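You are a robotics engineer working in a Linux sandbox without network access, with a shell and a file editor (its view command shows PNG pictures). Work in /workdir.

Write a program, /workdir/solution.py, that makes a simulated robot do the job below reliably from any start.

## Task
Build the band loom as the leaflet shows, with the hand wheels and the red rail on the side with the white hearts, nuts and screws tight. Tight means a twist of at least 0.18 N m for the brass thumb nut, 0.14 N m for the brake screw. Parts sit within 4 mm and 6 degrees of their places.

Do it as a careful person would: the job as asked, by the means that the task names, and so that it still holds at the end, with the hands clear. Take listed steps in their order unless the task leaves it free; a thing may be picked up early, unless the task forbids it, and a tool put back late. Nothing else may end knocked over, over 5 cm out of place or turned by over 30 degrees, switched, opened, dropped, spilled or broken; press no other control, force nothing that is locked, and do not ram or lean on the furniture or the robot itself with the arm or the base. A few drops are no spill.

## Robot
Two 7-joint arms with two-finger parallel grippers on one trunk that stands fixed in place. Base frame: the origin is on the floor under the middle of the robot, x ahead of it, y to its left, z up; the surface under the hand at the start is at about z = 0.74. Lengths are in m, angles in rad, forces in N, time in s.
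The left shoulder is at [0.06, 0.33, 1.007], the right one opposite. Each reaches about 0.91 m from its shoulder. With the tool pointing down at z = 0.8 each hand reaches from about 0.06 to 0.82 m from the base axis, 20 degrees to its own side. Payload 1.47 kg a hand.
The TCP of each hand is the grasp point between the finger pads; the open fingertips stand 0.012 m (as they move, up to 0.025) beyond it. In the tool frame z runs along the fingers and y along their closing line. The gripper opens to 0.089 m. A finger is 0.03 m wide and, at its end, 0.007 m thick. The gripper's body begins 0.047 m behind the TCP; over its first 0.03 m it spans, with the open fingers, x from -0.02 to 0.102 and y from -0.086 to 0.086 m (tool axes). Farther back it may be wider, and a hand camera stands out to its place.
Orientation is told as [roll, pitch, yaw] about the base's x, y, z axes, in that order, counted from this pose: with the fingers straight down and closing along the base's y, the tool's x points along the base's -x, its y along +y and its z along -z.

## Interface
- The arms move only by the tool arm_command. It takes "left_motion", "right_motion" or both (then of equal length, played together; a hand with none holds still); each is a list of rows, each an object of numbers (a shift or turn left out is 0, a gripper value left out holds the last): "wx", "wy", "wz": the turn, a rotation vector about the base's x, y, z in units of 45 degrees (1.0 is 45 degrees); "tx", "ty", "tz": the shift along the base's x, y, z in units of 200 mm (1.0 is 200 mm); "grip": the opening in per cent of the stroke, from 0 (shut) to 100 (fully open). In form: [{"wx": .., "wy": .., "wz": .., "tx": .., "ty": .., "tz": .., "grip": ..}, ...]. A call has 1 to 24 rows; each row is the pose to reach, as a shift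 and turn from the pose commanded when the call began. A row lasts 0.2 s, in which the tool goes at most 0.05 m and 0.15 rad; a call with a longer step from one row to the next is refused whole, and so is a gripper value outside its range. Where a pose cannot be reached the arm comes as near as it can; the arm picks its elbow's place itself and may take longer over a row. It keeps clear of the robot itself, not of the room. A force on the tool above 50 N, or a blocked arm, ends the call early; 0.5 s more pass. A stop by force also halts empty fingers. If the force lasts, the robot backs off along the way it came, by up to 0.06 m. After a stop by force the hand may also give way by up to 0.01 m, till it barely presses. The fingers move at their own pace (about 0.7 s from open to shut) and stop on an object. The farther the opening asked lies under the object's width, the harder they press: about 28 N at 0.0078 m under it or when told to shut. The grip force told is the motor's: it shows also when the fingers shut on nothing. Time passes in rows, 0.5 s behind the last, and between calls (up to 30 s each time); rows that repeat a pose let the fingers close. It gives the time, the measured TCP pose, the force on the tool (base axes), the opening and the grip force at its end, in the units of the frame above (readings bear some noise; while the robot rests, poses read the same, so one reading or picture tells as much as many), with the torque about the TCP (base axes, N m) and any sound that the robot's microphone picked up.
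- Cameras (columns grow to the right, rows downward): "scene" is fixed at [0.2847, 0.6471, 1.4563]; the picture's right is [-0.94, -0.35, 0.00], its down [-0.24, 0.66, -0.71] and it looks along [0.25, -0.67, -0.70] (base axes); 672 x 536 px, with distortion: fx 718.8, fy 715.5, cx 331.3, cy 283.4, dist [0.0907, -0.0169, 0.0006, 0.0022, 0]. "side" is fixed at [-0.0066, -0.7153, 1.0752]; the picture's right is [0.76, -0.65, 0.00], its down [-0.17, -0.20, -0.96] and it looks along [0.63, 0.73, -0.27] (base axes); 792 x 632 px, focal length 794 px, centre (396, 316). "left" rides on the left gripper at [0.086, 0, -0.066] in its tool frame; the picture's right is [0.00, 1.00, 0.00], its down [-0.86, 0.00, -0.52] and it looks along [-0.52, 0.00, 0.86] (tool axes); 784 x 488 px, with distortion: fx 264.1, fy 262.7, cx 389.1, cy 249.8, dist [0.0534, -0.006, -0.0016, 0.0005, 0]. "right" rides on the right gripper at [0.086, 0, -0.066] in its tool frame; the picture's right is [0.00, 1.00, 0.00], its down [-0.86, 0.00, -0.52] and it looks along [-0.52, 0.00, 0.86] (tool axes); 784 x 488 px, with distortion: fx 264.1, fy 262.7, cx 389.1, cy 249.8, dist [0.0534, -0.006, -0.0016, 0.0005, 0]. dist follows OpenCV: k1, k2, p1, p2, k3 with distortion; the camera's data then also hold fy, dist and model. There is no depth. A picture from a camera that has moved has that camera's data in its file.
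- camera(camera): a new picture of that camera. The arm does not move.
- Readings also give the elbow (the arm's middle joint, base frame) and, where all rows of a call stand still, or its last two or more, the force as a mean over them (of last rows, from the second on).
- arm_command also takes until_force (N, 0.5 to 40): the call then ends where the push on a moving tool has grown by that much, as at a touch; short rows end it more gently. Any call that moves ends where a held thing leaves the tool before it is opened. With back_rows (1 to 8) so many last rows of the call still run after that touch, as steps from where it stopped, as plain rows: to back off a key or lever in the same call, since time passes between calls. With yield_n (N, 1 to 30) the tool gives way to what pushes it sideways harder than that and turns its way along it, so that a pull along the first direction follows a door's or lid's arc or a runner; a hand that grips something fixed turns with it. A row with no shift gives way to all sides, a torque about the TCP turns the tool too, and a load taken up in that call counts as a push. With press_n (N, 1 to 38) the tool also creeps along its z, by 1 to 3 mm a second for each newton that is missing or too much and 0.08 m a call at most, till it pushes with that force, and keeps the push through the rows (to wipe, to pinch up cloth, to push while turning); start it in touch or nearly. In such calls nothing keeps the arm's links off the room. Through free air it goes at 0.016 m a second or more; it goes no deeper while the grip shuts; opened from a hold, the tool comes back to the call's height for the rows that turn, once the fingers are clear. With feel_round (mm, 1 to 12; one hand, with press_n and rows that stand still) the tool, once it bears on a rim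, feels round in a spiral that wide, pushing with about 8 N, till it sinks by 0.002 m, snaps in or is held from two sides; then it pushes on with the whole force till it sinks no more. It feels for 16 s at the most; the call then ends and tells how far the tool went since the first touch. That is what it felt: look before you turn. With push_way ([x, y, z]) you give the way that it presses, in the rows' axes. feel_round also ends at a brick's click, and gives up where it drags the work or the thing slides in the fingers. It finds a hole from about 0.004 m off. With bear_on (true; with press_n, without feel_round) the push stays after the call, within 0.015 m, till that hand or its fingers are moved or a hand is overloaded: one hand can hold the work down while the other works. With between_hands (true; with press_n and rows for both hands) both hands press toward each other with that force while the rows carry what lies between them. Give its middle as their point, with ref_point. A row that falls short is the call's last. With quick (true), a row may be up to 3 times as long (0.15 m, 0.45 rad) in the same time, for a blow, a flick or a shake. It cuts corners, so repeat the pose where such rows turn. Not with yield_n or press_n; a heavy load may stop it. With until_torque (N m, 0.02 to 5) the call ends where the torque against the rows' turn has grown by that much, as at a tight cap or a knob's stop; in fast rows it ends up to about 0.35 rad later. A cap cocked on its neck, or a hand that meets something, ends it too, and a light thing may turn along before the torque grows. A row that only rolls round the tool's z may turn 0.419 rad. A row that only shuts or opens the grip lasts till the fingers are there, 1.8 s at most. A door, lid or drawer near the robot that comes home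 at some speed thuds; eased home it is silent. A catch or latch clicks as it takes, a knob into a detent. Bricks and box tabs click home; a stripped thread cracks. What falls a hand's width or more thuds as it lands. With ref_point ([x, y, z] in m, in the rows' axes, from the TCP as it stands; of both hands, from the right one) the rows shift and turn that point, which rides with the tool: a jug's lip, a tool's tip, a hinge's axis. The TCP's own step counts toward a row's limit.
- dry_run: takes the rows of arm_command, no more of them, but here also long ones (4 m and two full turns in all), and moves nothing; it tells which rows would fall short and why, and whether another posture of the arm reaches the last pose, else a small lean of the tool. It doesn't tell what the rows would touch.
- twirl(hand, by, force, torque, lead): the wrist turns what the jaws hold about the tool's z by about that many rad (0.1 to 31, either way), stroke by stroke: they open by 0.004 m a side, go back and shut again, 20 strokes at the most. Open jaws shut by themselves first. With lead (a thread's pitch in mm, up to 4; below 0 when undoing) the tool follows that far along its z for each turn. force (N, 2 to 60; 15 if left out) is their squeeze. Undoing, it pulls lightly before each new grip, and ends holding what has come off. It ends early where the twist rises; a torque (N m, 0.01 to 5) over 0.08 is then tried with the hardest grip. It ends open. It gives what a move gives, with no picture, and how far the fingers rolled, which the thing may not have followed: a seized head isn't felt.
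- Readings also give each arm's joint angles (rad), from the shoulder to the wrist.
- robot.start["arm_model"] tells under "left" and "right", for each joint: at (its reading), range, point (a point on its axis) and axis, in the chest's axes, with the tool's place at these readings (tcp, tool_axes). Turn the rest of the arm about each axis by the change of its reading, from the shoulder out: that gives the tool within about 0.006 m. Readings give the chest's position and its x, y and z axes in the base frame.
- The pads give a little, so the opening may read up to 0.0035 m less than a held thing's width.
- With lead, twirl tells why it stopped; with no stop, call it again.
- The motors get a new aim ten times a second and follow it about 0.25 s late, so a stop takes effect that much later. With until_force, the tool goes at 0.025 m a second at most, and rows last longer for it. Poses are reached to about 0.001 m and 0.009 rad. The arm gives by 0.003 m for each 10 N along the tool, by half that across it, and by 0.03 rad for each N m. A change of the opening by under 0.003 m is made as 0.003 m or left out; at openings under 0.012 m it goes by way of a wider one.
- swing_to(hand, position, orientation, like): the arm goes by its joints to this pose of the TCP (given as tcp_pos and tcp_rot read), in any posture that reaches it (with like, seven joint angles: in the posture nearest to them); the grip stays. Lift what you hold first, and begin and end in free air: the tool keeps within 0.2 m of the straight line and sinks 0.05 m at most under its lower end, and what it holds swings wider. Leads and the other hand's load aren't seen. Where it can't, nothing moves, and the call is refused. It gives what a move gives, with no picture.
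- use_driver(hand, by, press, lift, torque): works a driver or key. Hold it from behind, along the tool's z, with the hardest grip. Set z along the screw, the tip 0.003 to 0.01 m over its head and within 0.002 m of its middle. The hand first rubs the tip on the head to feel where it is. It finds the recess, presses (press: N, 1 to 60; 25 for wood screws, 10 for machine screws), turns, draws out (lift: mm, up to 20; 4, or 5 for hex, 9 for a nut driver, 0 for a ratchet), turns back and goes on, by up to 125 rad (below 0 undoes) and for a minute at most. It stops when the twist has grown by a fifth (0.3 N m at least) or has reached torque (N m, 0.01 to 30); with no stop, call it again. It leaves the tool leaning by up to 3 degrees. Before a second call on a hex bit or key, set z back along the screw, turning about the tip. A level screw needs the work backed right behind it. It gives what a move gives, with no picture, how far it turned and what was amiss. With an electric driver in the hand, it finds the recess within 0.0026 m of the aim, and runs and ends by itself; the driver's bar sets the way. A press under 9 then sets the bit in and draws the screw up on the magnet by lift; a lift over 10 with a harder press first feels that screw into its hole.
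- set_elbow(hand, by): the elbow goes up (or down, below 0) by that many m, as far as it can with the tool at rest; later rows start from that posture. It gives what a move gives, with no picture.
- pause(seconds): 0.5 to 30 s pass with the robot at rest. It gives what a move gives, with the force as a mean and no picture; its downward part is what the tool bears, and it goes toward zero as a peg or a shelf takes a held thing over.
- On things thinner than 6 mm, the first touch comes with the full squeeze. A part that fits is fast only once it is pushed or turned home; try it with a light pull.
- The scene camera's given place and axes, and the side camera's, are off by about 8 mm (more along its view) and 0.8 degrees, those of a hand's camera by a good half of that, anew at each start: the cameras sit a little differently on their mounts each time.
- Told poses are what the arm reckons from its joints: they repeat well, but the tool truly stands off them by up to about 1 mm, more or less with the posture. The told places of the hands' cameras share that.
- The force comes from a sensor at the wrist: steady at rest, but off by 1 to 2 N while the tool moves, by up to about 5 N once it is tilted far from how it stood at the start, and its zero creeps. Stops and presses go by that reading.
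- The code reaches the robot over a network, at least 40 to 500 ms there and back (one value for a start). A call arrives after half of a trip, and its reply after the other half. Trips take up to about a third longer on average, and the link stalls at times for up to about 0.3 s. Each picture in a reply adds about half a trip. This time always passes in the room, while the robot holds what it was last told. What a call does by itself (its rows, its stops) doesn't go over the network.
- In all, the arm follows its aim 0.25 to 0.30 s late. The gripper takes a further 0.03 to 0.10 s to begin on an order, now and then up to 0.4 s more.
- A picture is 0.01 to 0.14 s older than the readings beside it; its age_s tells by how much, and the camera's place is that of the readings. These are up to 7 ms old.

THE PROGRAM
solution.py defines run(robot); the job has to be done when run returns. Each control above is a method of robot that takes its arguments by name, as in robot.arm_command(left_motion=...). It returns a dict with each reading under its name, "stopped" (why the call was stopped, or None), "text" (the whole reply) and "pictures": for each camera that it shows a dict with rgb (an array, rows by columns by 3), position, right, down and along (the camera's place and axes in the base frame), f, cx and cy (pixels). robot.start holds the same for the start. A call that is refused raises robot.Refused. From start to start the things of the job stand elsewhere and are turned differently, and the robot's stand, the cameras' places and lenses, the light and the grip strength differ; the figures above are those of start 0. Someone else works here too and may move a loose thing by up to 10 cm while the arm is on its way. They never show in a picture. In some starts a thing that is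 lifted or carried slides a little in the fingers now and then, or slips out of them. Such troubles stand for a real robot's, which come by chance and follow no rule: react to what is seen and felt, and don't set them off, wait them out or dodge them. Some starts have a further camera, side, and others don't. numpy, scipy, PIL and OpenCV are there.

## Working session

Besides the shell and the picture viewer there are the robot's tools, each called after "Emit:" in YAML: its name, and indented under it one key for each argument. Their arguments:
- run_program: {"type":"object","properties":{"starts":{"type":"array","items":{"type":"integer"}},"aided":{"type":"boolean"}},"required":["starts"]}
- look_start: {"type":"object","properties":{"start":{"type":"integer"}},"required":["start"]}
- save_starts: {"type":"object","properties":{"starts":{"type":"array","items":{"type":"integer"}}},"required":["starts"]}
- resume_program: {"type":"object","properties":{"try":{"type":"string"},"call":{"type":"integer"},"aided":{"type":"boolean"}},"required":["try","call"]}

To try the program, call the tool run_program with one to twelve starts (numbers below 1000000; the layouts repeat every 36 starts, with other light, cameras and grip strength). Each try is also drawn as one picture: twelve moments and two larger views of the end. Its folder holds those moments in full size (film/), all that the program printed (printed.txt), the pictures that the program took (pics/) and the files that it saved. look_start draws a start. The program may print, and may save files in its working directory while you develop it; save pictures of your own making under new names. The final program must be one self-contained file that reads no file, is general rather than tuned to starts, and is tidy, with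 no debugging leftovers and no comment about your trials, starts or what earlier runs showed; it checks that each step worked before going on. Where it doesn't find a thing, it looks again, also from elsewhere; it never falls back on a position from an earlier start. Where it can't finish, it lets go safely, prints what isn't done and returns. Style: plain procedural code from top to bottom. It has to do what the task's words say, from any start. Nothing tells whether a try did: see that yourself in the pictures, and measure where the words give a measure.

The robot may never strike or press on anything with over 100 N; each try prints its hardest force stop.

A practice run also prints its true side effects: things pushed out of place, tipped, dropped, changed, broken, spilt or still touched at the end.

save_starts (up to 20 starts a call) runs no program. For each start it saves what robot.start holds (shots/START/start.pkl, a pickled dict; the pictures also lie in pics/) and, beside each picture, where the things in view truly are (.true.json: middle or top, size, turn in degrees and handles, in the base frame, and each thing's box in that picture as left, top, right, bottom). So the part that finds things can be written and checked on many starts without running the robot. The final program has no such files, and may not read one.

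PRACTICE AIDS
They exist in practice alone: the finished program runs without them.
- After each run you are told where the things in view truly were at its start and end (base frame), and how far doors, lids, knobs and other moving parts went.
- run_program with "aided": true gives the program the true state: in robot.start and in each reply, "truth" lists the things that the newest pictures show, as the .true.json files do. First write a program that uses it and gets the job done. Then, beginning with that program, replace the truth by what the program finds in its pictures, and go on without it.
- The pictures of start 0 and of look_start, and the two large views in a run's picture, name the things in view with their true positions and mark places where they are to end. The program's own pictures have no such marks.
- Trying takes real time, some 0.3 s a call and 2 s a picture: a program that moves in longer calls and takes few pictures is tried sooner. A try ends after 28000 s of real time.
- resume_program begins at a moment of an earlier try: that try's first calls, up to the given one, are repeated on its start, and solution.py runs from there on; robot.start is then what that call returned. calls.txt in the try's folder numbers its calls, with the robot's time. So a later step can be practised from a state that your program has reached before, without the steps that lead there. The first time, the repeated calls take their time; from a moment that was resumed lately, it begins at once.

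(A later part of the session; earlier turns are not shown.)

View /workdir/pics/m0.png

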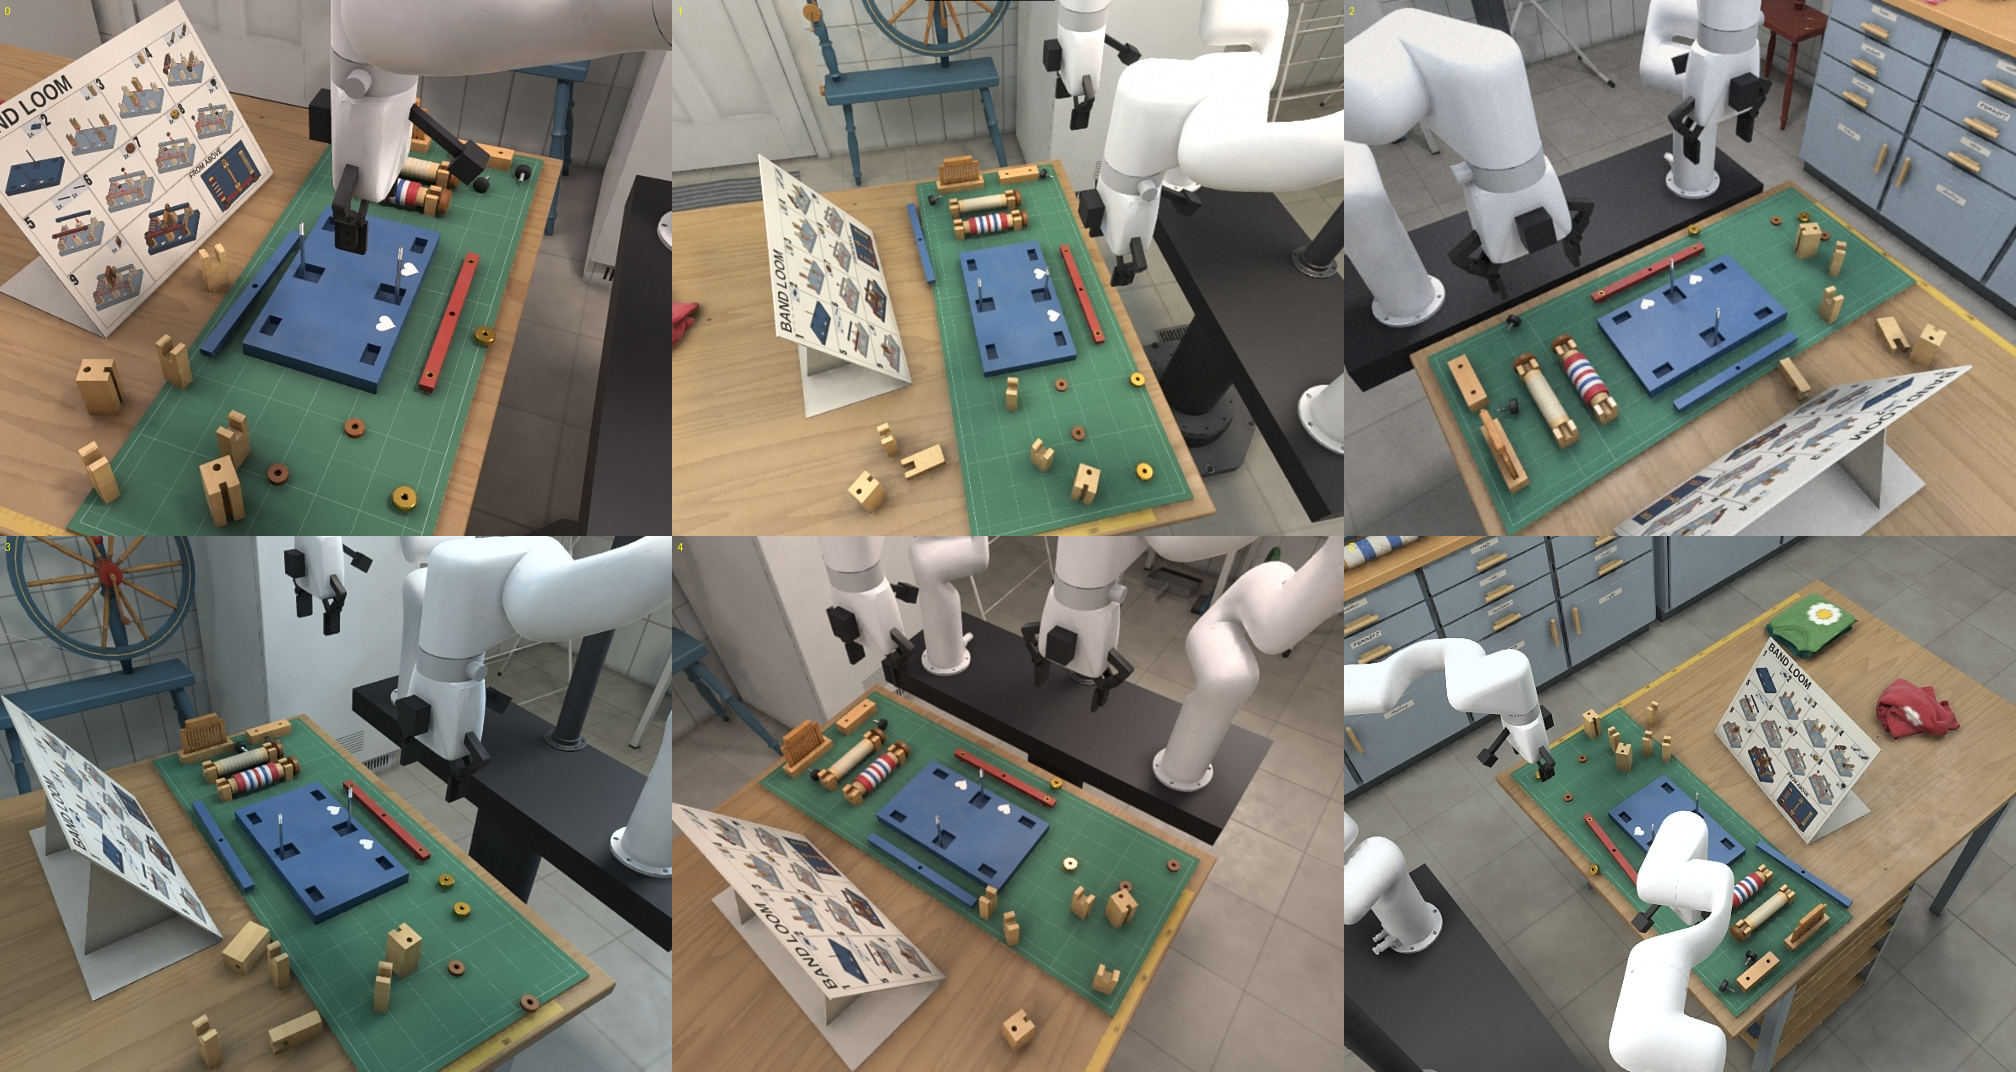

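Emit:
save_starts:
  starts: [20,21,22,23,24,25,26,27,28,29,30,31,32,33,34,35,36,37,72,73]

```text
shots/20: start.pkl, pics/000_scene.true.json, pics/000_right.true.json, pics/000_left.true.json, pics/000_side.true.json
shots/21: start.pkl, pics/000_scene.true.json, pics/000_right.true.json, pics/000_left.true.json, pics/000_side.true.json
shots/22: start.pkl, pics/000_scene.true.json, pics/000_right.true.json, pics/000_left.true.json, pics/000_side.true.json
shots/23: start.pkl, pics/000_scene.true.json, pics/000_right.true.json, pics/000_left.true.json, pics/000_side.true.json
shots/24: start.pkl, pics/000_scene.true.json, pics/000_right.true.json, pics/000_left.true.json, pics/000_side.true.json
shots/25: start.pkl, pics/000_scene.true.json, pics/000_right.true.json, pics/000_left.true.json, pics/000_side.true.json
shots/26: start.pkl, pics/000_scene.true.json, pics/000_right.true.json, pics/000_left.true.json, pics/000_side.true.json
shots/27: start.pkl, pics/000_scene.true.json, pics/000_right.true.json, pics/000_left.true.json, pics/000_side.true.json
shots/28: start.pkl, pics/000_scene.true.json, pics/000_right.true.json, pics/000_left.true.json, pics/000_side.true.json
shots/29: start.pkl, pics/000_scene.true.json, pics/000_right.true.json, pics/000_left.true.json, pics/000_side.true.json
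shots/30: start.pkl, pics/000_scene.true.json, pics/000_right.true.json, pics/000_left.true.json, pics/000_side.true.json
shots/31: start.pkl, pics/000_scene.true.json, pics/000_right.true.json, pics/000_left.true.json, pics/000_side.true.json
shots/32: start.pkl, pics/000_scene.true.json, pics/000_right.true.json, pics/000_left.true.json, pics/000_side.true.json
shots/33: start.pkl, pics/000_scene.true.json, pics/000_right.true.json, pics/000_left.true.json, pics/000_side.true.json
shots/34: start.pkl, pics/000_scene.true.json, pics/000_right.true.json, pics/000_left.true.json, pics/000_side.true.json
shots/35: start.pkl, pics/000_scene.true.json, pics/000_right.true.json, pics/000_left.true.json, pics/000_side.true.json
shots/36: start.pkl, pics/000_scene.true.json, pics/000_right.true.json, pics/000_left.true.json, pics/000_side.true.json
shots/37: start.pkl, pics/000_scene.true.json, pics/000_right.true.json, pics/000_left.true.json, pics/000_side.true.json
shots/72: start.pkl, pics/000_scene.true.json, pics/000_right.true.json, pics/000_left.true.json, pics/000_side.true.json
shots/73: start.pkl, pics/000_scene.true.json, pics/000_right.true.json, pics/000_left.true.json, pics/000_side.true.json
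```

```bash
cd /workdir && mkdir -p dev && cat > dev/truth.py <<'E'
import json,glob,pickle
def truth(s):
    T={}
    for f in glob.glob(f'/workdir/shots/{s}/pics/*.true.json'):
        for t in json.load(open(f))['things']:
            T[(t['name'],tuple(t['centre']))]=t
    return [T[k] for k in sorted(T)]
E
python3 - <<'E'
import sys; sys.path.insert(0,'/workdir/dev')
from truth import *
import numpy as np
for s in list(range(38))+[72,73]:
    T=truth(s)
    st=pickle.load(open(f'/workdir/shots/{s}/start.pkl','rb'))
    wb=[t for t in T if t['name']=='warp beam'][0]
    o=np.array(wb['centre'])-[0.512,-0.245,0]
    print('S',s,len(T),'off',np.round(o[:2],3),'side' in st['pictures'], '; '.join(f"{t['name'].split()[0][:2]}{t['name'].split()[1][0]} {t['centre'][0]:.2f},{t['centre'][1]:.2f},{t['centre'][2]:.3f} y{t['yaw']:.0f} t{t['tilt']}" for t in T if (t['tilt'] not in (0,) and t['name'] not in('warp beam','cloth beam')) or t['centre'][0]>0.8 or 'rail' in t['name']))
E
```

```text
S 0 16 off [0. 0.] True brr 0.36,-0.02,0.757 y-90 t0; brs 0.39,-0.33,0.761 y-70 t90; plr 0.63,0.03,0.757 y-94 t0
S 1 16 off [0.05 0.  ] True brr 0.41,-0.02,0.757 y-90 t0; brs 0.68,-0.36,0.761 y163 t90; grp 0.87,0.30,0.774 y-49 t0; nop 0.78,0.26,0.749 y101 t90; nop 0.83,0.22,0.774 y104 t0; plr 0.73,-0.24,0.753 y-85 t2
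S 2 16 off [-0.1  0.1] True brr 0.27,0.08,0.757 y-90 t0; brs 0.39,-0.27,0.761 y-105 t90; nop 0.61,0.15,0.756 y-149 t90; nop 0.63,0.36,0.749 y-115 t90; plr 0.54,0.08,0.757 y-90 t0
S 3 16 off [0.05 0.05] True brr 0.41,0.03,0.757 y-90 t0; brs 0.47,-0.31,0.761 y-108 t90; grp 0.76,0.17,0.756 y-165 t90; nop 0.76,0.32,0.756 y-6 t90; nop 0.87,0.29,0.774 y-83 t0; plr 0.70,-0.06,0.757 y-92 t0
S 4 16 off [-0.05  0.05] True brr 0.32,0.03,0.757 y-90 t0; brs 0.35,-0.30,0.761 y-79 t90; plr 0.59,0.03,0.757 y-90 t0
S 5 16 off [0.15 0.15] True brr 0.52,0.18,0.757 y85 t0; brs 0.56,-0.22,0.761 y-176 t90; brt 0.45,0.18,0.750 y-21 t40; nop 0.80,0.33,0.782 y38 t0; nop 0.86,0.45,0.774 y-164 t0; plr 0.81,-0.15,0.757 y-81 t0
S 6 16 off [-0.05  0.15] True brr 0.32,0.13,0.757 y-90 t0; brs 0.42,-0.28,0.761 y-33 t90; brt 0.25,0.41,0.750 y15 t39; grp 0.66,0.47,0.758 y77 t90; plr 0.60,0.03,0.757 y88 t0
S 7 16 off [0.05 0.05] True brr 0.44,0.02,0.757 y93 t0; brs 0.41,-0.37,0.761 y88 t90; nop 0.79,0.38,0.749 y-94 t90; plr 0.69,-0.07,0.757 y-85 t0
S 8 16 off [0.05 0.  ] True brr 0.41,-0.02,0.757 y-90 t0; brs 0.41,-0.34,0.761 y-2 t90; brt 0.35,0.31,0.752 y-163 t51; brt 0.61,0.42,0.748 y77 t13; nop 0.76,-0.02,0.756 y-8 t90; plr 0.69,-0.02,0.757 y-90 t0; wow 0.49,0.42,0.748 y140 t21
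S 9 16 off [0.   0.05] True brr 0.36,0.03,0.757 y-90 t0; brs 0.47,-0.34,0.761 y34 t90; grp 0.71,0.31,0.758 y78 t90; nop 0.72,0.21,0.756 y-7 t90; nop 0.73,0.44,0.749 y95 t90; plr 0.64,0.03,0.757 y-90 t0
S 10 16 off [0.05 0.  ] True brr 0.41,-0.02,0.757 y-90 t0; brs 0.44,-0.34,0.761 y-144 t90; plr 0.69,-0.02,0.757 y-90 t0
S 11 16 off [0.   0.05] True brr 0.39,-0.06,0.757 y92 t0; brs 0.38,-0.28,0.761 y-119 t90; plr 0.65,-0.21,0.757 y86 t0
S 12 16 off [0.   0.05] True brr 0.36,0.03,0.757 y-90 t0; brs 0.39,-0.29,0.764 y-100 t180; brt 0.46,0.47,0.753 y-176 t90; grp 0.71,0.28,0.772 y155 t63; plr 0.64,0.03,0.757 y-90 t0
S 13 16 off [-0.1  0.1] True brr 0.29,0.09,0.757 y93 t0; brs 0.38,-0.27,0.761 y-164 t90; plr 0.59,0.06,0.749 y-90 t0
S 14 16 off [0.1 0. ] True brr 0.47,-0.02,0.757 y-90 t0; brs 0.47,-0.31,0.761 y-1 t90; brt 0.40,0.32,0.749 y136 t14; nop 0.86,0.24,0.774 y14 t0; plr 0.74,-0.02,0.757 y-90 t0
S 15 16 off [0.05 0.1 ] True brr 0.41,0.08,0.757 y-90 t0; brs 0.69,-0.34,0.761 y177 t90; brt 0.35,0.30,0.750 y-6 t36; grp 0.77,0.41,0.758 y-95 t90; plr 0.69,0.08,0.757 y-90 t0
S 16 16 off [ 0.1  -0.05] True brr 0.47,-0.07,0.757 y-90 t0; brs 0.44,-0.34,0.761 y-8 t90; brt 0.59,0.36,0.749 y135 t15; grp 0.81,0.30,0.756 y105 t90; nop 0.81,0.01,0.774 y74 t0; nop 0.84,0.19,0.774 y47 t0; plr 0.75,-0.22,0.757 y-97 t0
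S 17 16 off [0.1 0.1] True brr 0.47,0.08,0.757 y-90 t0; brs 0.53,-0.27,0.761 y101 t90; nop 0.80,0.37,0.774 y146 t0; nop 0.81,0.30,0.774 y-90 t0; plr 0.77,-0.05,0.753 y-101 t3
S 18 16 off [-0.05  0.05] True brr 0.32,0.03,0.757 y-90 t0; brs 0.41,-0.33,0.761 y173 t90; grp 0.67,0.41,0.756 y131 t90; plr 0.62,-0.00,0.753 y83 t2
S 19 16 off [0.05 0.15] True brr 0.41,0.13,0.757 y-90 t0; brs 0.44,-0.15,0.761 y117 t90; brt 0.68,0.57,0.748 y70 t13; plr 0.69,0.13,0.757 y-90 t0; wow 0.55,0.56,0.750 y-26 t37
S 20 16 off [0.05 0.15] True brr 0.41,0.13,0.757 y-90 t0; brs 0.41,-0.15,0.761 y96 t90; nop 0.76,0.41,0.749 y94 t90; plr 0.71,0.10,0.757 y-92 t0
S 21 16 off [-0.05  0.05] True brr 0.32,0.03,0.757 y-90 t0; brs 0.36,-0.34,0.767 y151 t8; plr 0.63,0.04,0.753 y83 t2
S 22 16 off [0.05 0.05] True brr 0.41,-0.03,0.757 y-105 t0; brs 0.40,-0.26,0.761 y12 t90; plr 0.69,0.03,0.757 y-90 t0
S 23 16 off [0.1  0.05] True brr 0.47,0.03,0.757 y-90 t0; brs 0.73,-0.32,0.761 y13 t90; nop 0.81,0.30,0.774 y49 t0; plr 0.74,0.03,0.757 y-90 t0
S 24 16 off [-0.1  0.1] True brr 0.27,0.05,0.757 y80 t0; brs 0.36,-0.32,0.761 y48 t90; plr 0.54,0.08,0.757 y-90 t0; wow 0.39,0.51,0.750 y-139 t33
S 25 16 off [0.05 0.  ] True brr 0.41,-0.02,0.757 y-90 t0; brs 0.49,-0.37,0.761 y109 t90; nop 0.77,0.23,0.749 y-78 t90; plr 0.69,-0.02,0.757 y-90 t0
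S 26 16 off [0.1 0.1] True brr 0.47,0.08,0.757 y-90 t0; brs 0.43,-0.31,0.761 y54 t90; nop 0.83,0.20,0.749 y-86 t90; plr 0.74,0.08,0.757 y-90 t0; wow 0.40,0.26,0.749 y163 t31
S 27 16 off [-0.05  0.1 ] True brr 0.33,0.06,0.757 y-87 t0; brs 0.33,-0.26,0.761 y156 t90; plr 0.59,0.08,0.757 y-90 t0
S 28 16 off [0.05 0.  ] True brr 0.43,-0.10,0.757 y86 t0; brs 0.53,-0.38,0.761 y35 t90; plr 0.69,-0.02,0.757 y-90 t0
S 29 16 off [0.05 0.  ] True brr 0.41,-0.02,0.757 y-90 t0; brs 0.52,-0.43,0.761 y174 t90; grp 0.77,0.27,0.758 y-81 t90; plr 0.69,-0.02,0.757 y-90 t0
S 30 16 off [-0.05  0.1 ] True brr 0.32,0.08,0.757 y-90 t0; brs 0.35,-0.21,0.761 y62 t90; nop 0.66,0.40,0.749 y-79 t90; nop 0.69,0.31,0.749 y-76 t90; plr 0.62,-0.13,0.754 y-84 t4
S 31 16 off [ 0.05 -0.05] True brr 0.41,-0.07,0.757 y-90 t0; brs 0.69,-0.41,0.761 y-145 t90; plr 0.69,-0.01,0.757 y-96 t0
S 32 16 off [0.05 0.05] True brr 0.41,0.03,0.757 y-90 t0; brs 0.69,-0.36,0.761 y57 t90; nop 0.77,0.12,0.749 y77 t90; nop 0.84,0.43,0.774 y77 t0; plr 0.69,0.03,0.757 y-90 t0
S 33 16 off [0.   0.05] True brr 0.39,0.09,0.757 y87 t0; brs 0.58,-0.32,0.761 y27 t90; grp 0.71,0.35,0.758 y-86 t90; plr 0.64,0.03,0.757 y-90 t0; wow 0.31,0.14,0.750 y89 t38
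S 34 16 off [ 0.05 -0.05] True brr 0.41,-0.07,0.757 y-90 t0; brs 0.47,-0.49,0.761 y19 t90; plr 0.69,-0.07,0.757 y-90 t0
S 35 16 off [0. 0.] True brr 0.36,-0.02,0.757 y-90 t0; brs 0.45,-0.45,0.761 y-137 t90; plr 0.64,-0.07,0.757 y99 t0
S 36 16 off [0. 0.] True brr 0.36,-0.02,0.757 y-90 t0; brs 0.39,-0.33,0.761 y-70 t90; plr 0.63,0.03,0.757 y-94 t0
S 37 16 off [0.05 0.  ] True brr 0.41,-0.02,0.757 y-90 t0; brs 0.68,-0.36,0.761 y163 t90; grp 0.87,0.30,0.774 y-49 t0; nop 0.78,0.26,0.749 y101 t90; nop 0.83,0.22,0.774 y104 t0; plr 0.73,-0.24,0.753 y-85 t2
S 72 16 off [0. 0.] True brr 0.36,-0.02,0.757 y-90 t0; brs 0.39,-0.33,0.761 y-70 t90; plr 0.63,0.03,0.757 y-94 t0
S 73 16 off [0.05 0.  ] True brr 0.41,-0.02,0.757 y-90 t0; brs 0.68,-0.36,0.761 y163 t90; grp 0.87,0.30,0.774 y-49 t0; nop 0.78,0.26,0.749 y101 t90; nop 0.83,0.22,0.774 y104 t0; plr 0.73,-0.24,0.753 y-85 t2
```

```bash
cd /workdir && python3 -c "
from PIL import Image, ImageDraw
import os
for g in range(1,6):
    W=Image.new('RGB',(672*3,536*2))
    for i in range(6):
        s=g*6+i
        im=Image.open(f'shots/{s}/pics/000_scene.png').convert('RGB').resize((672,536))
        ImageDraw.Draw(im).text((5,5),str(s),fill='yellow')
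        W.paste(im,((i%3)*672,(i//3)*536))
    W.save(f'pics/m{g}.png')
"
```

```text
(no output)
```

View /workdir/pics/m1.png

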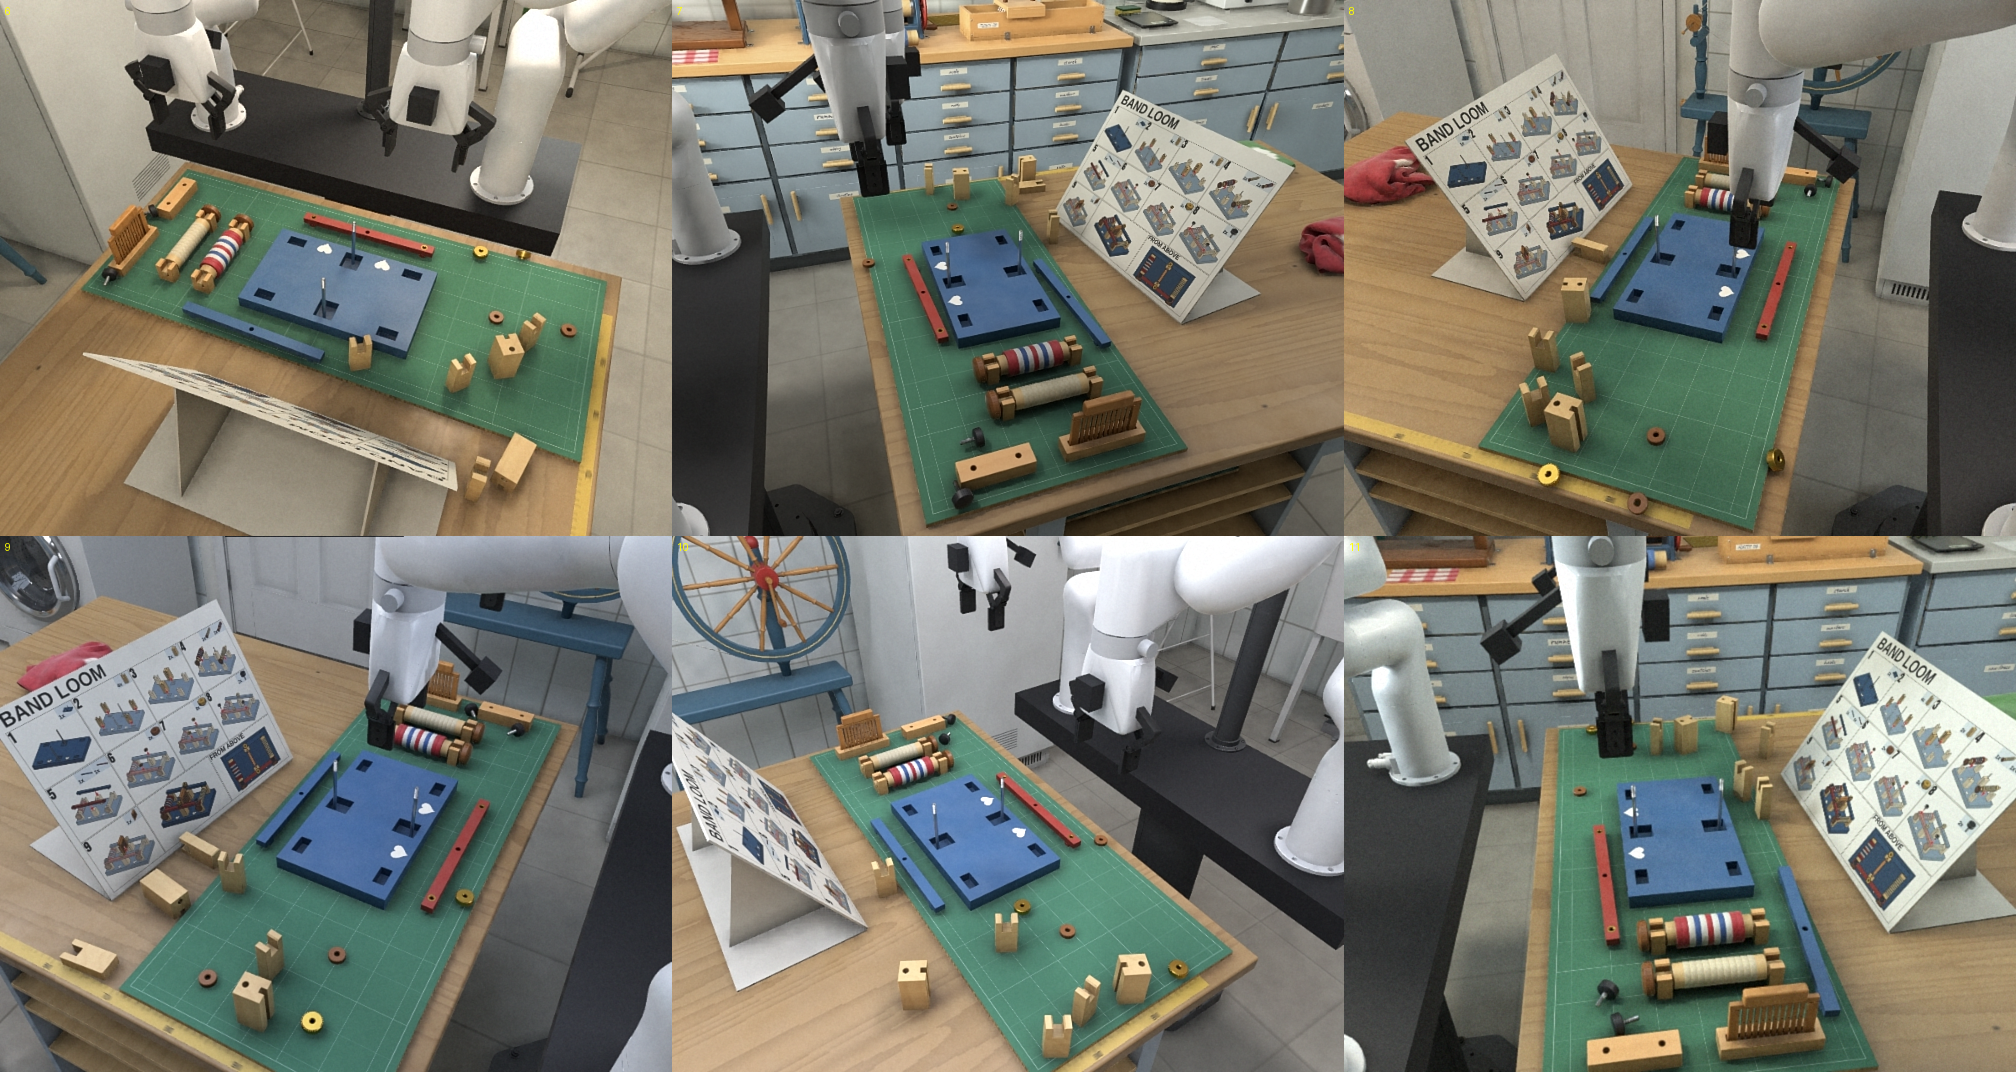

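View /workdir/pics/m2.png

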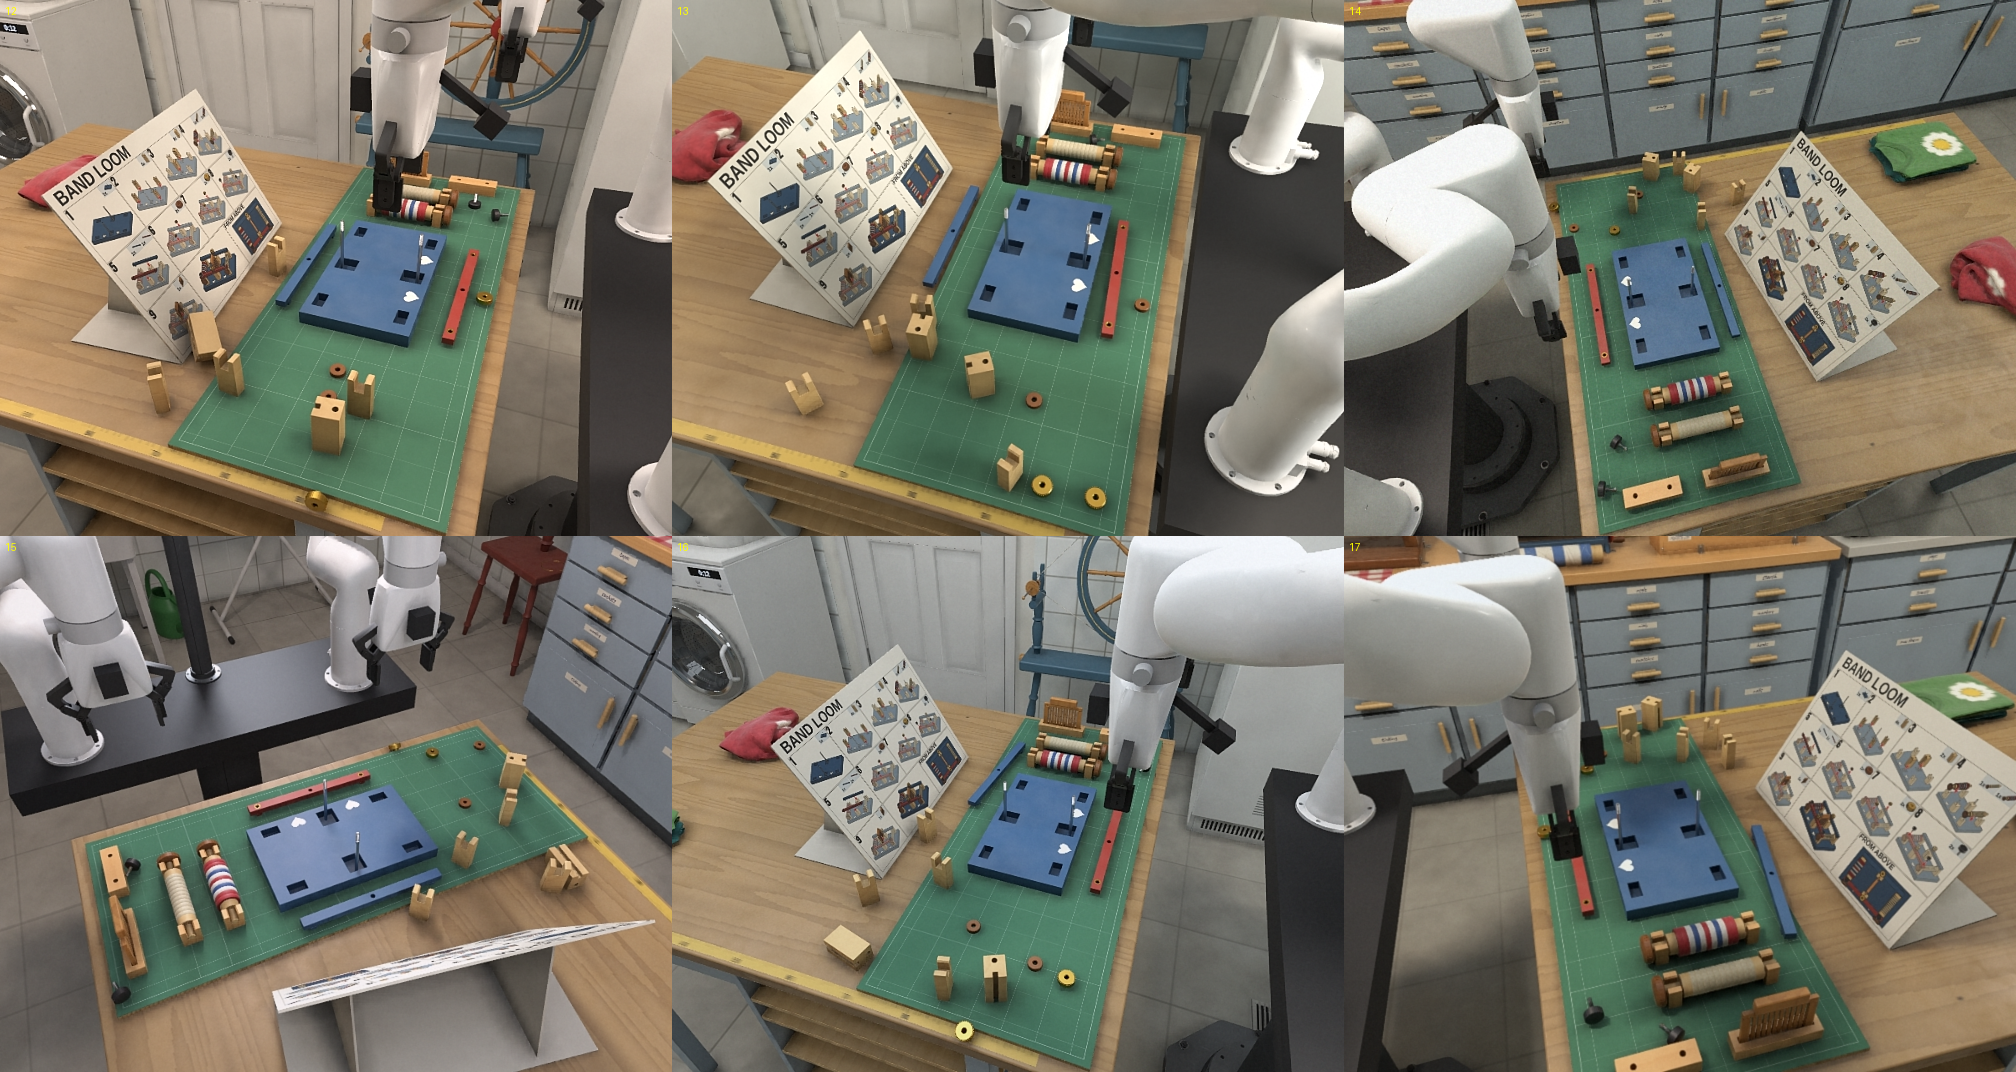

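```bash
cd /workdir && cat > solution.py <<'E'
import numpy as np, time, os, sys, pickle
from scipy.spatial.transform import Rotation as Rot
R0=np.diag([-1.,1.,-1.])
def pose(r,h):
    return np.array(r[h+'_tcp_pos']), Rot.from_euler('xyz',r[h+'_tcp_rot']).as_matrix()@R0
S={}
def move(robot,h,p,rpy,grip=None):
    p0,Ra=pose(S['r'],h)
    Rb=Rot.from_euler('xyz',rpy,degrees=True).as_matrix()@R0
    d=np.array(p)-p0; w=Rot.from_matrix(Rb@Ra.T).as_rotvec()
    n=int(max(np.linalg.norm(d)/0.045,np.linalg.norm(w)/0.14))+1
    rows=[]
    for i in range(1,n+1):
        t=d*i/n/0.2; v=w*i/n/(np.pi/4)
        row=dict(tx=t[0],ty=t[1],tz=t[2],wx=v[0],wy=v[1],wz=v[2])
        if grip is not None: row['grip']=grip
        rows.append(row)
    t0=time.time()
    r=robot.arm_command(**{h+'_motion':rows})
    S['r']=r
    print('move',h,p,rpy,n,'real',round(time.time()-t0,2),list(r['pictures']),r['stopped'],r[h+'_tcp_pos'],r[h+'_tcp_rot'],r['time'])
    return r
def run(robot):
    print(os.getcwd(),os.listdir('.'),os.path.exists('/workdir/dev'),sys.version,os.cpu_count())
    print([a for a in dir(robot)])
    S['r']=robot.start
    print(robot.start.keys())
    print(robot.start.get('truth'))
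    r=move(robot,'left',[0.5,0.0,0.95],[0,0,0])
    print(r['text']); print(r.keys())
    t0=time.time(); c=robot.camera(camera='left'); print(time.time()-t0, c.keys(), c['text'], list(c['pictures']))
    print(c.get('truth'))
    move(robot,'left',[0.62,0.0,0.98],[0,-30,0]); robot.camera(camera='left')
    move(robot,'left',[0.68,0.1,0.98],[0,-30,0]); robot.camera(camera='left')
    move(robot,'left',[0.68,-0.02,0.98],[0,-30,0]); robot.camera(camera='left')
    move(robot,'left',[0.5,0.0,0.92],[0,25,0]); robot.camera(camera='left')
    move(robot,'left',[0.53,0.29,0.88],[0,0,0]); robot.camera(camera='left')
    move(robot,'right',[0.5,-0.28,0.86],[0,0,0]); robot.camera(camera='right')
    move(robot,'right',[0.38,-0.36,0.84],[0,0,0]); robot.camera(camera='right')
    d=robot.dry_run(left_motion=[dict(tx=2.5)]); print(d)
    d=robot.dry_run(left_motion=[dict(wz=2.0),dict(wz=3.9)]); print(d)
E
```

```text
(no output)
```

Emit:
run_program:
  starts: [0]
  aided: true

```text
start 0: the program ran to its end; ended at 24 s after 18 calls; force stops 0; side effects: none; picture: runs/003_start0/film.png
truly, at the start (base frame, m): notched post middle [0.694, 0.022, 0.774], turned 49.0 degrees; notched post middle [0.54, 0.27, 0.782], turned -97.0 degrees; notched post middle [0.654, 0.354, 0.782], turned 150.0 degrees; notched post middle [0.657, 0.195, 0.782], turned 167.0 degrees; grooved post middle [0.524, 0.328, 0.782], turned -136.0 degrees; wooden washer middle [0.428, 0.187, 0.752], turned 14.0 degrees; grooved post middle [0.722, 0.253, 0.774], turned -70.0 degrees; wooden washer middle [0.487, 0.274, 0.752], turned 171.0 degrees; warp beam middle [0.512, -0.245, 0.77], turned -90.0 degrees; cloth beam middle [0.512, -0.315, 0.77], turned -90.0 degrees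; brake rail middle [0.365, -0.02, 0.757], turned -90.0 degrees; plain rail middle [0.631, 0.026, 0.757], turned -94.0 degrees; rigid heddle middle [0.56, -0.405, 0.796], turned -90.0 degrees; brass thumb nut middle [0.317, -0.005, 0.755], turned -24.0 degrees; brass thumb nut middle [0.348, 0.255, 0.755], turned 123.0 degrees; brake screw middle [0.389, -0.33, 0.761], turned -70.0 degrees
truly, at the end (base frame, m): notched post middle [0.694, 0.022, 0.774], turned 49.0 degrees; notched post middle [0.54, 0.27, 0.782], turned -97.0 degrees; notched post middle [0.654, 0.354, 0.782], turned 150.0 degrees; notched post middle [0.657, 0.195, 0.782], turned 167.0 degrees; grooved post middle [0.524, 0.328, 0.782], turned -136.0 degrees; wooden washer middle [0.428, 0.187, 0.752], turned 14.0 degrees; grooved post middle [0.722, 0.253, 0.774], turned -70.0 degrees; wooden washer middle [0.487, 0.274, 0.752], turned 171.0 degrees; warp beam middle [0.512, -0.245, 0.77], turned -90.0 degrees; cloth beam middle [0.512, -0.315, 0.77], turned -90.0 degrees; brake rail middle [0.365, -0.02, 0.757], turned -90.0 degrees; plain rail middle [0.631, 0.026, 0.757], turned -94.0 degrees; rigid heddle middle [0.56, -0.405, 0.796], turned -90.0 degrees; brass thumb nut middle [0.317, -0.005, 0.755], turned -24.0 degrees; brass thumb nut middle [0.348, 0.255, 0.755], turned 123.0 degrees; brake screw middle [0.389, -0.33, 0.761], turned -70.0 degrees
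.032], 'yaw': -70.0, 'tilt': 90, 'foot_top_z': [0.748, 0.774]}], 'pictures': {}}
{'stopped': None, 'text': 'every row is in reach', 'every row is in reach': '', 'truth': [{'name': 'notched post', 'centre': [0.694, 0.022, 0.774], 'size': [0.032, 0.018, 0.068], 'yaw': 49.0, 'tilt': 0, 'foot_top_z': [0.74, 0.808]}, {'name': 'notched post', 'centre': [0.54, 0.27, 0.782], 'size': [0.032, 0.018, 0.068], 'yaw': -97.0, 'tilt': 0, 'foot_top_z': [0.748, 0.816]}, {'name': 'notched post', 'centre': [0.654, 0.354, 0.782], 'size': [0.032, 0.018, 0.068], 'yaw': 150.0, 'tilt': 0, 'foot_top_z': [0.748, 0.816]}, {'name': 'notched post', 'centre': [0.657, 0.195, 0.782], 'size': [0.032, 0.018, 0.068], 'yaw': 167.0, 'tilt': 0, 'foot_top_z': [0.748, 0.816]}, {'name': 'grooved post', 'centre': [0.524, 0.328, 0.782], 'size': [0.032, 0.036, 0.068], 'yaw': -136.0, 'tilt': 0, 'foot_top_z': [0.748, 0.816]}, {'name': 'wooden washer', 'centre': [0.428, 0.187, 0.752], 'size': [0.024, 0.023, 0.008], 'yaw': 14.0, 'tilt': 0, 'foot_top_z': [0.748, 0.756]}, {'name': 'grooved post', 'centre': [0.722, 0.253, 0.774], 'size': [0.032, 0.036, 0.068], 'yaw': -70.0, 'tilt': 0, 'foot_top_z': [0.74, 0.808]}, {'name': 'wooden washer', 'centre': [0.487, 0.274, 0.752], 'size': [0.024, 0.023, 0.008], 'yaw': 171.0, 'tilt': 0, 'foot_top_z': [0.748, 0.756]}, {'name': 'warp beam', 'centre': [0.512, -0.245, 0.77], 'size': [0.039, 0.039, 0.173], 'yaw': -90.0, 'tilt': 90, 'foot_top_z': [0.75, 0.79]}, {'name': 'cloth beam', 'centre': [0.512, -0.315, 0.77], 'size': [0.039, 0.039, 0.173], 'yaw': -90.0, 'tilt': 90, 'foot_top_z': [0.75, 0.79]}, {'name': 'brake rail', 'centre': [0.365, -0.02, 0.757], 'size': [0.256, 0.018, 0.018], 'yaw': -90.0, 'tilt': 0, 'foot_top_z': [0.748, 0.766]}, {'name': 'plain rail', 'centre': [0.631, 0.026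, 0.757], 'size': [0.256, 0.018, 0.018], 'yaw': -94.0, 'tilt': 0, 'foot_top_z': [0.748, 0.766]}, {'name': 'rigid heddle', 'centre': [0.56, -0.405, 0.796], 'size': [0.012, 0.096, 0.09], 'yaw': -90.0, 'tilt': 0, 'foot_top_z': [0.751, 0.841]}, {'name': 'brass thumb nut', 'centre': [0.317, -0.005, 0.755], 'size': [0.027, 0.025, 0.014], 'yaw': -24.0, 'tilt': 0, 'foot_top_z': [0.748, 0.762]}, {'name': 'brass thumb nut', 'centre': [0.348, 0.255, 0.755], 'size': [0.027, 0.025, 0.014], 'yaw': 123.0, 'tilt': 0, 'foot_top_z': [0.748, 0.762]}, {'name': 'brake screw', 'centre': [0.389, -0.33, 0.761], 'size': [0.026, 0.026, 0.032], 'yaw': -70.0, 'tilt': 90, 'foot_top_z': [0.748, 0.774]}], 'pictures': {}}
```

```bash
cd /workdir && ls -R runs/003_start0 | head -80; cut -c1-700 runs/003_start0/printed.txt; cat runs/003_start0/calls.txt | cut -c1-200
```

```text
runs/003_start0:
calls.txt
film
film.png
pics
printed.txt
solution.py

runs/003_start0/film:
00_0s.png
01_0s.png
02_5s.png
03_5s.png
04_11s.png
05_11s.png
06_17s.png
07_17s.png
08_23s.png
09_23s.png
10_24s.png
11_24s.png

runs/003_start0/pics:
000_left.json
000_left.png
000_right.json
000_right.png
000_scene.json
000_scene.png
000_side.json
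000_side.png
002_left.json
002_left.png
004_left.json
004_left.png
007_left.json
007_left.png
010_left.json
010_left.png
012_left.json
012_left.png
015_left.json
015_left.png
017_right.json
017_right.png
020_right.json
020_right.png
/workdir/runs/003_start0 ['.link', 'solution.py', 'printed.txt', 'pics'] True 3.13.15 (main, Aug  5 2026, 12:25:43) [GCC 15.3.0] 2
['Refused', '__class__', '__copy__', '__deepcopy__', '__delattr__', '__dict__', '__dir__', '__doc__', '__eq__', '__firstlineno__', '__format__', '__ge__', '__getattr__', '__getattribute__', '__getstate__', '__gt__', '__hash__', '__init__', '__init_subclass__', '__le__', '__lt__', '__module__', '__ne__', '__new__', '__reduce__', '__reduce_ex__', '__repr__', '__setattr__', '__sizeof__', '__static_attributes__', '__str__', '__subclasshook__', '__weakref__', '_answer', '_n', 'start']
dict_keys(['stopped', 'text', 'time', 'left_tcp_pos', 'left_tcp_rot', 'left_contact_force', 'left_wrist_torque', 'left_finger_gap', 'left_grasp_force', 'left_joint angles', 'left_elbow', 'right_tcp_pos', 'right_tcp_rot', 'right_contact_force', 'right_wrist_torque', 'right_finger_gap', 'right_grasp_force', 'right_joint angles', 'right_elbow', 'chest position', 'chest axes', 'truth', 'pictures', 'arm_model'])
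[{'name': 'notched post', 'centre': [0.694, 0.022, 0.774], 'size': [0.032, 0.018, 0.068], 'yaw': 49.0, 'tilt': 0, 'foot_top_z': [0.74, 0.808]}, {'name': 'notched post', 'centre': [0.54, 0.27, 0.782], 'size': [0.032, 0.018, 0.068], 'yaw': -97.0, 'tilt': 0, 'foot_top_z': [0.748, 0.816]}, {'name': 'notched post', 'centre': [0.654, 0.354, 0.782], 'size': [0.032, 0.018, 0.068], 'yaw': 150.0, 'tilt': 0, 'foot_top_z': [0.748, 0.816]}, {'name': 'notched post', 'centre': [0.657, 0.195, 0.782], 'size': [0.032, 0.018, 0.068], 'yaw': 167.0, 'tilt': 0, 'foot_top_z': [0.748, 0.816]}, {'name': 'grooved post', 'centre': [0.524, 0.328, 0.782], 'size': [0.032, 0.036, 0.068], 'yaw': -136.0, 'tilt': 0, 'foot_to
move left [0.5, 0.0, 0.95] [0, 0, 0] 3 real 1.23 [] None [0.5003, 0.0017, 0.9513] [-0.002, -0.002, 0.0] 2.2
time: 2.2
left_tcp_pos: [0.5003, 0.0017, 0.9513]
left_tcp_rot: [-0.002, -0.002, 0.0]
left_contact_force: [-0.4, -0.2, -0.3]
left_wrist_torque: [0.03, -0.07, 0.0]
left_finger_gap: 0.0888
left_grasp_force: 0.0
left_joint angles: [0.539, 0.276, 0.113, 1.74, -0.033, 1.126, -2.478]
left_elbow: [0.1692, 0.258, 1.275]
right_tcp_pos: [0.4445, -0.219, 1.0776]
right_tcp_rot: [-0.002, 0.002, 0.0]
right_contact_force: [-0.1, 0.1, -0.1]
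right_wrist_torque: [-0.02, -0.02, 0.0]
right_finger_gap: 0.0888
right_grasp_force: 0.1
right_joint angles: [1.714, -0.71, -1.007, 1.957, -0.583, 1.609, -2.328]
right_elbow: [0.128, -0.4921, 1.2481]
left joints allow a turn about the tool's z of: [0.524, -6.109]
chest position: [0.0001, -0.0001, 1.007]
chest axes: [[1.0, 0.0, 0.0], [0.0, 1.0, 0.0], [0.0, 0.0, 1.0]]
dict_keys(['stopped', 'text', 'time', 'left_tcp_pos', 'left_tcp_rot', 'left_contact_force', 'left_wrist_torque', 'left_finger_gap', 'left_grasp_force', 'left_joint angles', 'left_elbow', 'right_tcp_pos', 'right_tcp_rot', 'right_contact_force', 'right_wrist_torque', 'right_finger_gap', 'right_grasp_force', 'right_joint angles', 'right_elbow', "left joints allow a turn about the tool's z of", 'chest position', 'chest axes', 'truth', 'pictures'])
1.0412087440490723 dict_keys(['stopped', 'text', 'taken', 'truth', 'pictures']) taken ['left']
[{'name': 'notched post', 'centre': [0.694, 0.022, 0.774], 'size': [0.032, 0.018, 0.068], 'yaw': 49.0, 'tilt': 0, 'foot_top_z': [0.74, 0.808]}, {'name': 'notched post', 'centre': [0.54, 0.27, 0.782], 'size': [0.032, 0.018, 0.068], 'yaw': -97.0, 'tilt': 0, 'foot_top_z': [0.748, 0.816]}, {'name': 'notched post', 'centre': [0.654, 0.354, 0.782], 'size': [0.032, 0.018, 0.068], 'yaw': 150.0, 'tilt': 0, 'foot_top_z': [0.748, 0.816]}, {'name': 'notched post', 'centre': [0.657, 0.195, 0.782], 'size': [0.032, 0.018, 0.068], 'yaw': 167.0, 'tilt': 0, 'foot_top_z': [0.748, 0.816]}, {'name': 'grooved post', 'centre': [0.524, 0.328, 0.782], 'size': [0.032, 0.036, 0.068], 'yaw': -136.0, 'tilt': 0, 'foot_to
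move left [0.62, 0.0, 0.98] [0, -30, 0] 4 real 1.21 [] None [0.6191, -0.001, 0.9795] [0.002, -0.517, 0.0] 4.7
move left [0.68, 0.1, 0.98] [0, -30, 0] 3 real 1.56 [] None [0.6798, 0.0977, 0.9791] [0.0, -0.531, -0.002] 7.6
move left [0.68, -0.02, 0.98] [0, -30, 0] 3 real 1.42 [] None [0.6816, -0.0167, 0.9815] [0.002, -0.524, 0.004] 10.6
move left [0.5, 0.0, 0.92] [0, 25, 0] 7 real 1.78 [] None [0.4992, -0.0015, 0.9188] [-0.005, 0.441, 0.0] 14.3
move left [0.53, 0.29, 0.88] [0, 0, 0] 7 real 1.45 [] None [0.5299, 0.2904, 0.8802] [0.002, -0.003, -0.005] 17.3
move right [0.5, -0.28, 0.86] [0, 0, 0] 6 real 1.46 [] None [0.4999, -0.2806, 0.8594] [0.0, 0.0, 0.0] 20.2
move right [0.38, -0.36, 0.84] [0, 0, 0] 4 real 1.1 [] None [0.3795, -0.3592, 0.8407] [0.003, -0.005, 0.002] 22.6
{'stopped': None, 'text': 'left hand would fall short: row 1 (row 1: joint 7 at its end (1 is at the shoulder); short by 0.257 m and 0.0 rad; no clear posture reaches the last pose from here)', 'left hand would fall short': 'row 1 (row 1: joint 7 at its end (1 is at the shoulder); short by 0.257 m and 0.0 rad; no clear posture reaches the last pose from here)', 'truth': [{'name': 'notched post', 'centre': [0.694, 0.022, 0.774], 'size': [0.032, 0.018, 0.068], 'yaw': 49.0, 'tilt': 0, 'foot_top_z': [0.74, 0.808]}, {'name': 'notched post', 'centre': [0.54, 0.27, 0.782], 'size': [0.032, 0.018, 0.068], 'yaw': -97.0, 'tilt': 0, 'foot_top_z': [0.748, 0.816]}, {'name': 'notched post', 'centre': [0.65
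{'stopped': None, 'text': 'every row is in reach', 'every row is in reach': '', 'truth': [{'name': 'notched post', 'centre': [0.694, 0.022, 0.774], 'size': [0.032, 0.018, 0.068], 'yaw': 49.0, 'tilt': 0, 'foot_top_z': [0.74, 0.808]}, {'name': 'notched post', 'centre': [0.54, 0.27, 0.782], 'size': [0.032, 0.018, 0.068], 'yaw': -97.0, 'tilt': 0, 'foot_top_z': [0.748, 0.816]}, {'name': 'notched post', 'centre': [0.654, 0.354, 0.782], 'size': [0.032, 0.018, 0.068], 'yaw': 150.0, 'tilt': 0, 'foot_top_z': [0.748, 0.816]}, {'name': 'notched post', 'centre': [0.657, 0.195, 0.782], 'size': [0.032, 0.018, 0.068], 'yaw': 167.0, 'tilt': 0, 'foot_top_z': [0.748, 0.816]}, {'name': 'grooved post', 'centre':
1 2.2 s arm_command
2 2.6 s camera
3 4.7 s arm_command
4 5.1 s camera
5 7.6 s arm_command
6 8.0 s camera
7 10.6 s arm_command
8 11.0 s camera
9 14.3 s arm_command
10 14.8 s camera
11 17.3 s arm_command
12 17.7 s camera
13 20.2 s arm_command
14 20.6 s camera
15 22.6 s arm_command
16 23.0 s camera
17 23.6 s dry_run
18 24.0 s dry_run
```

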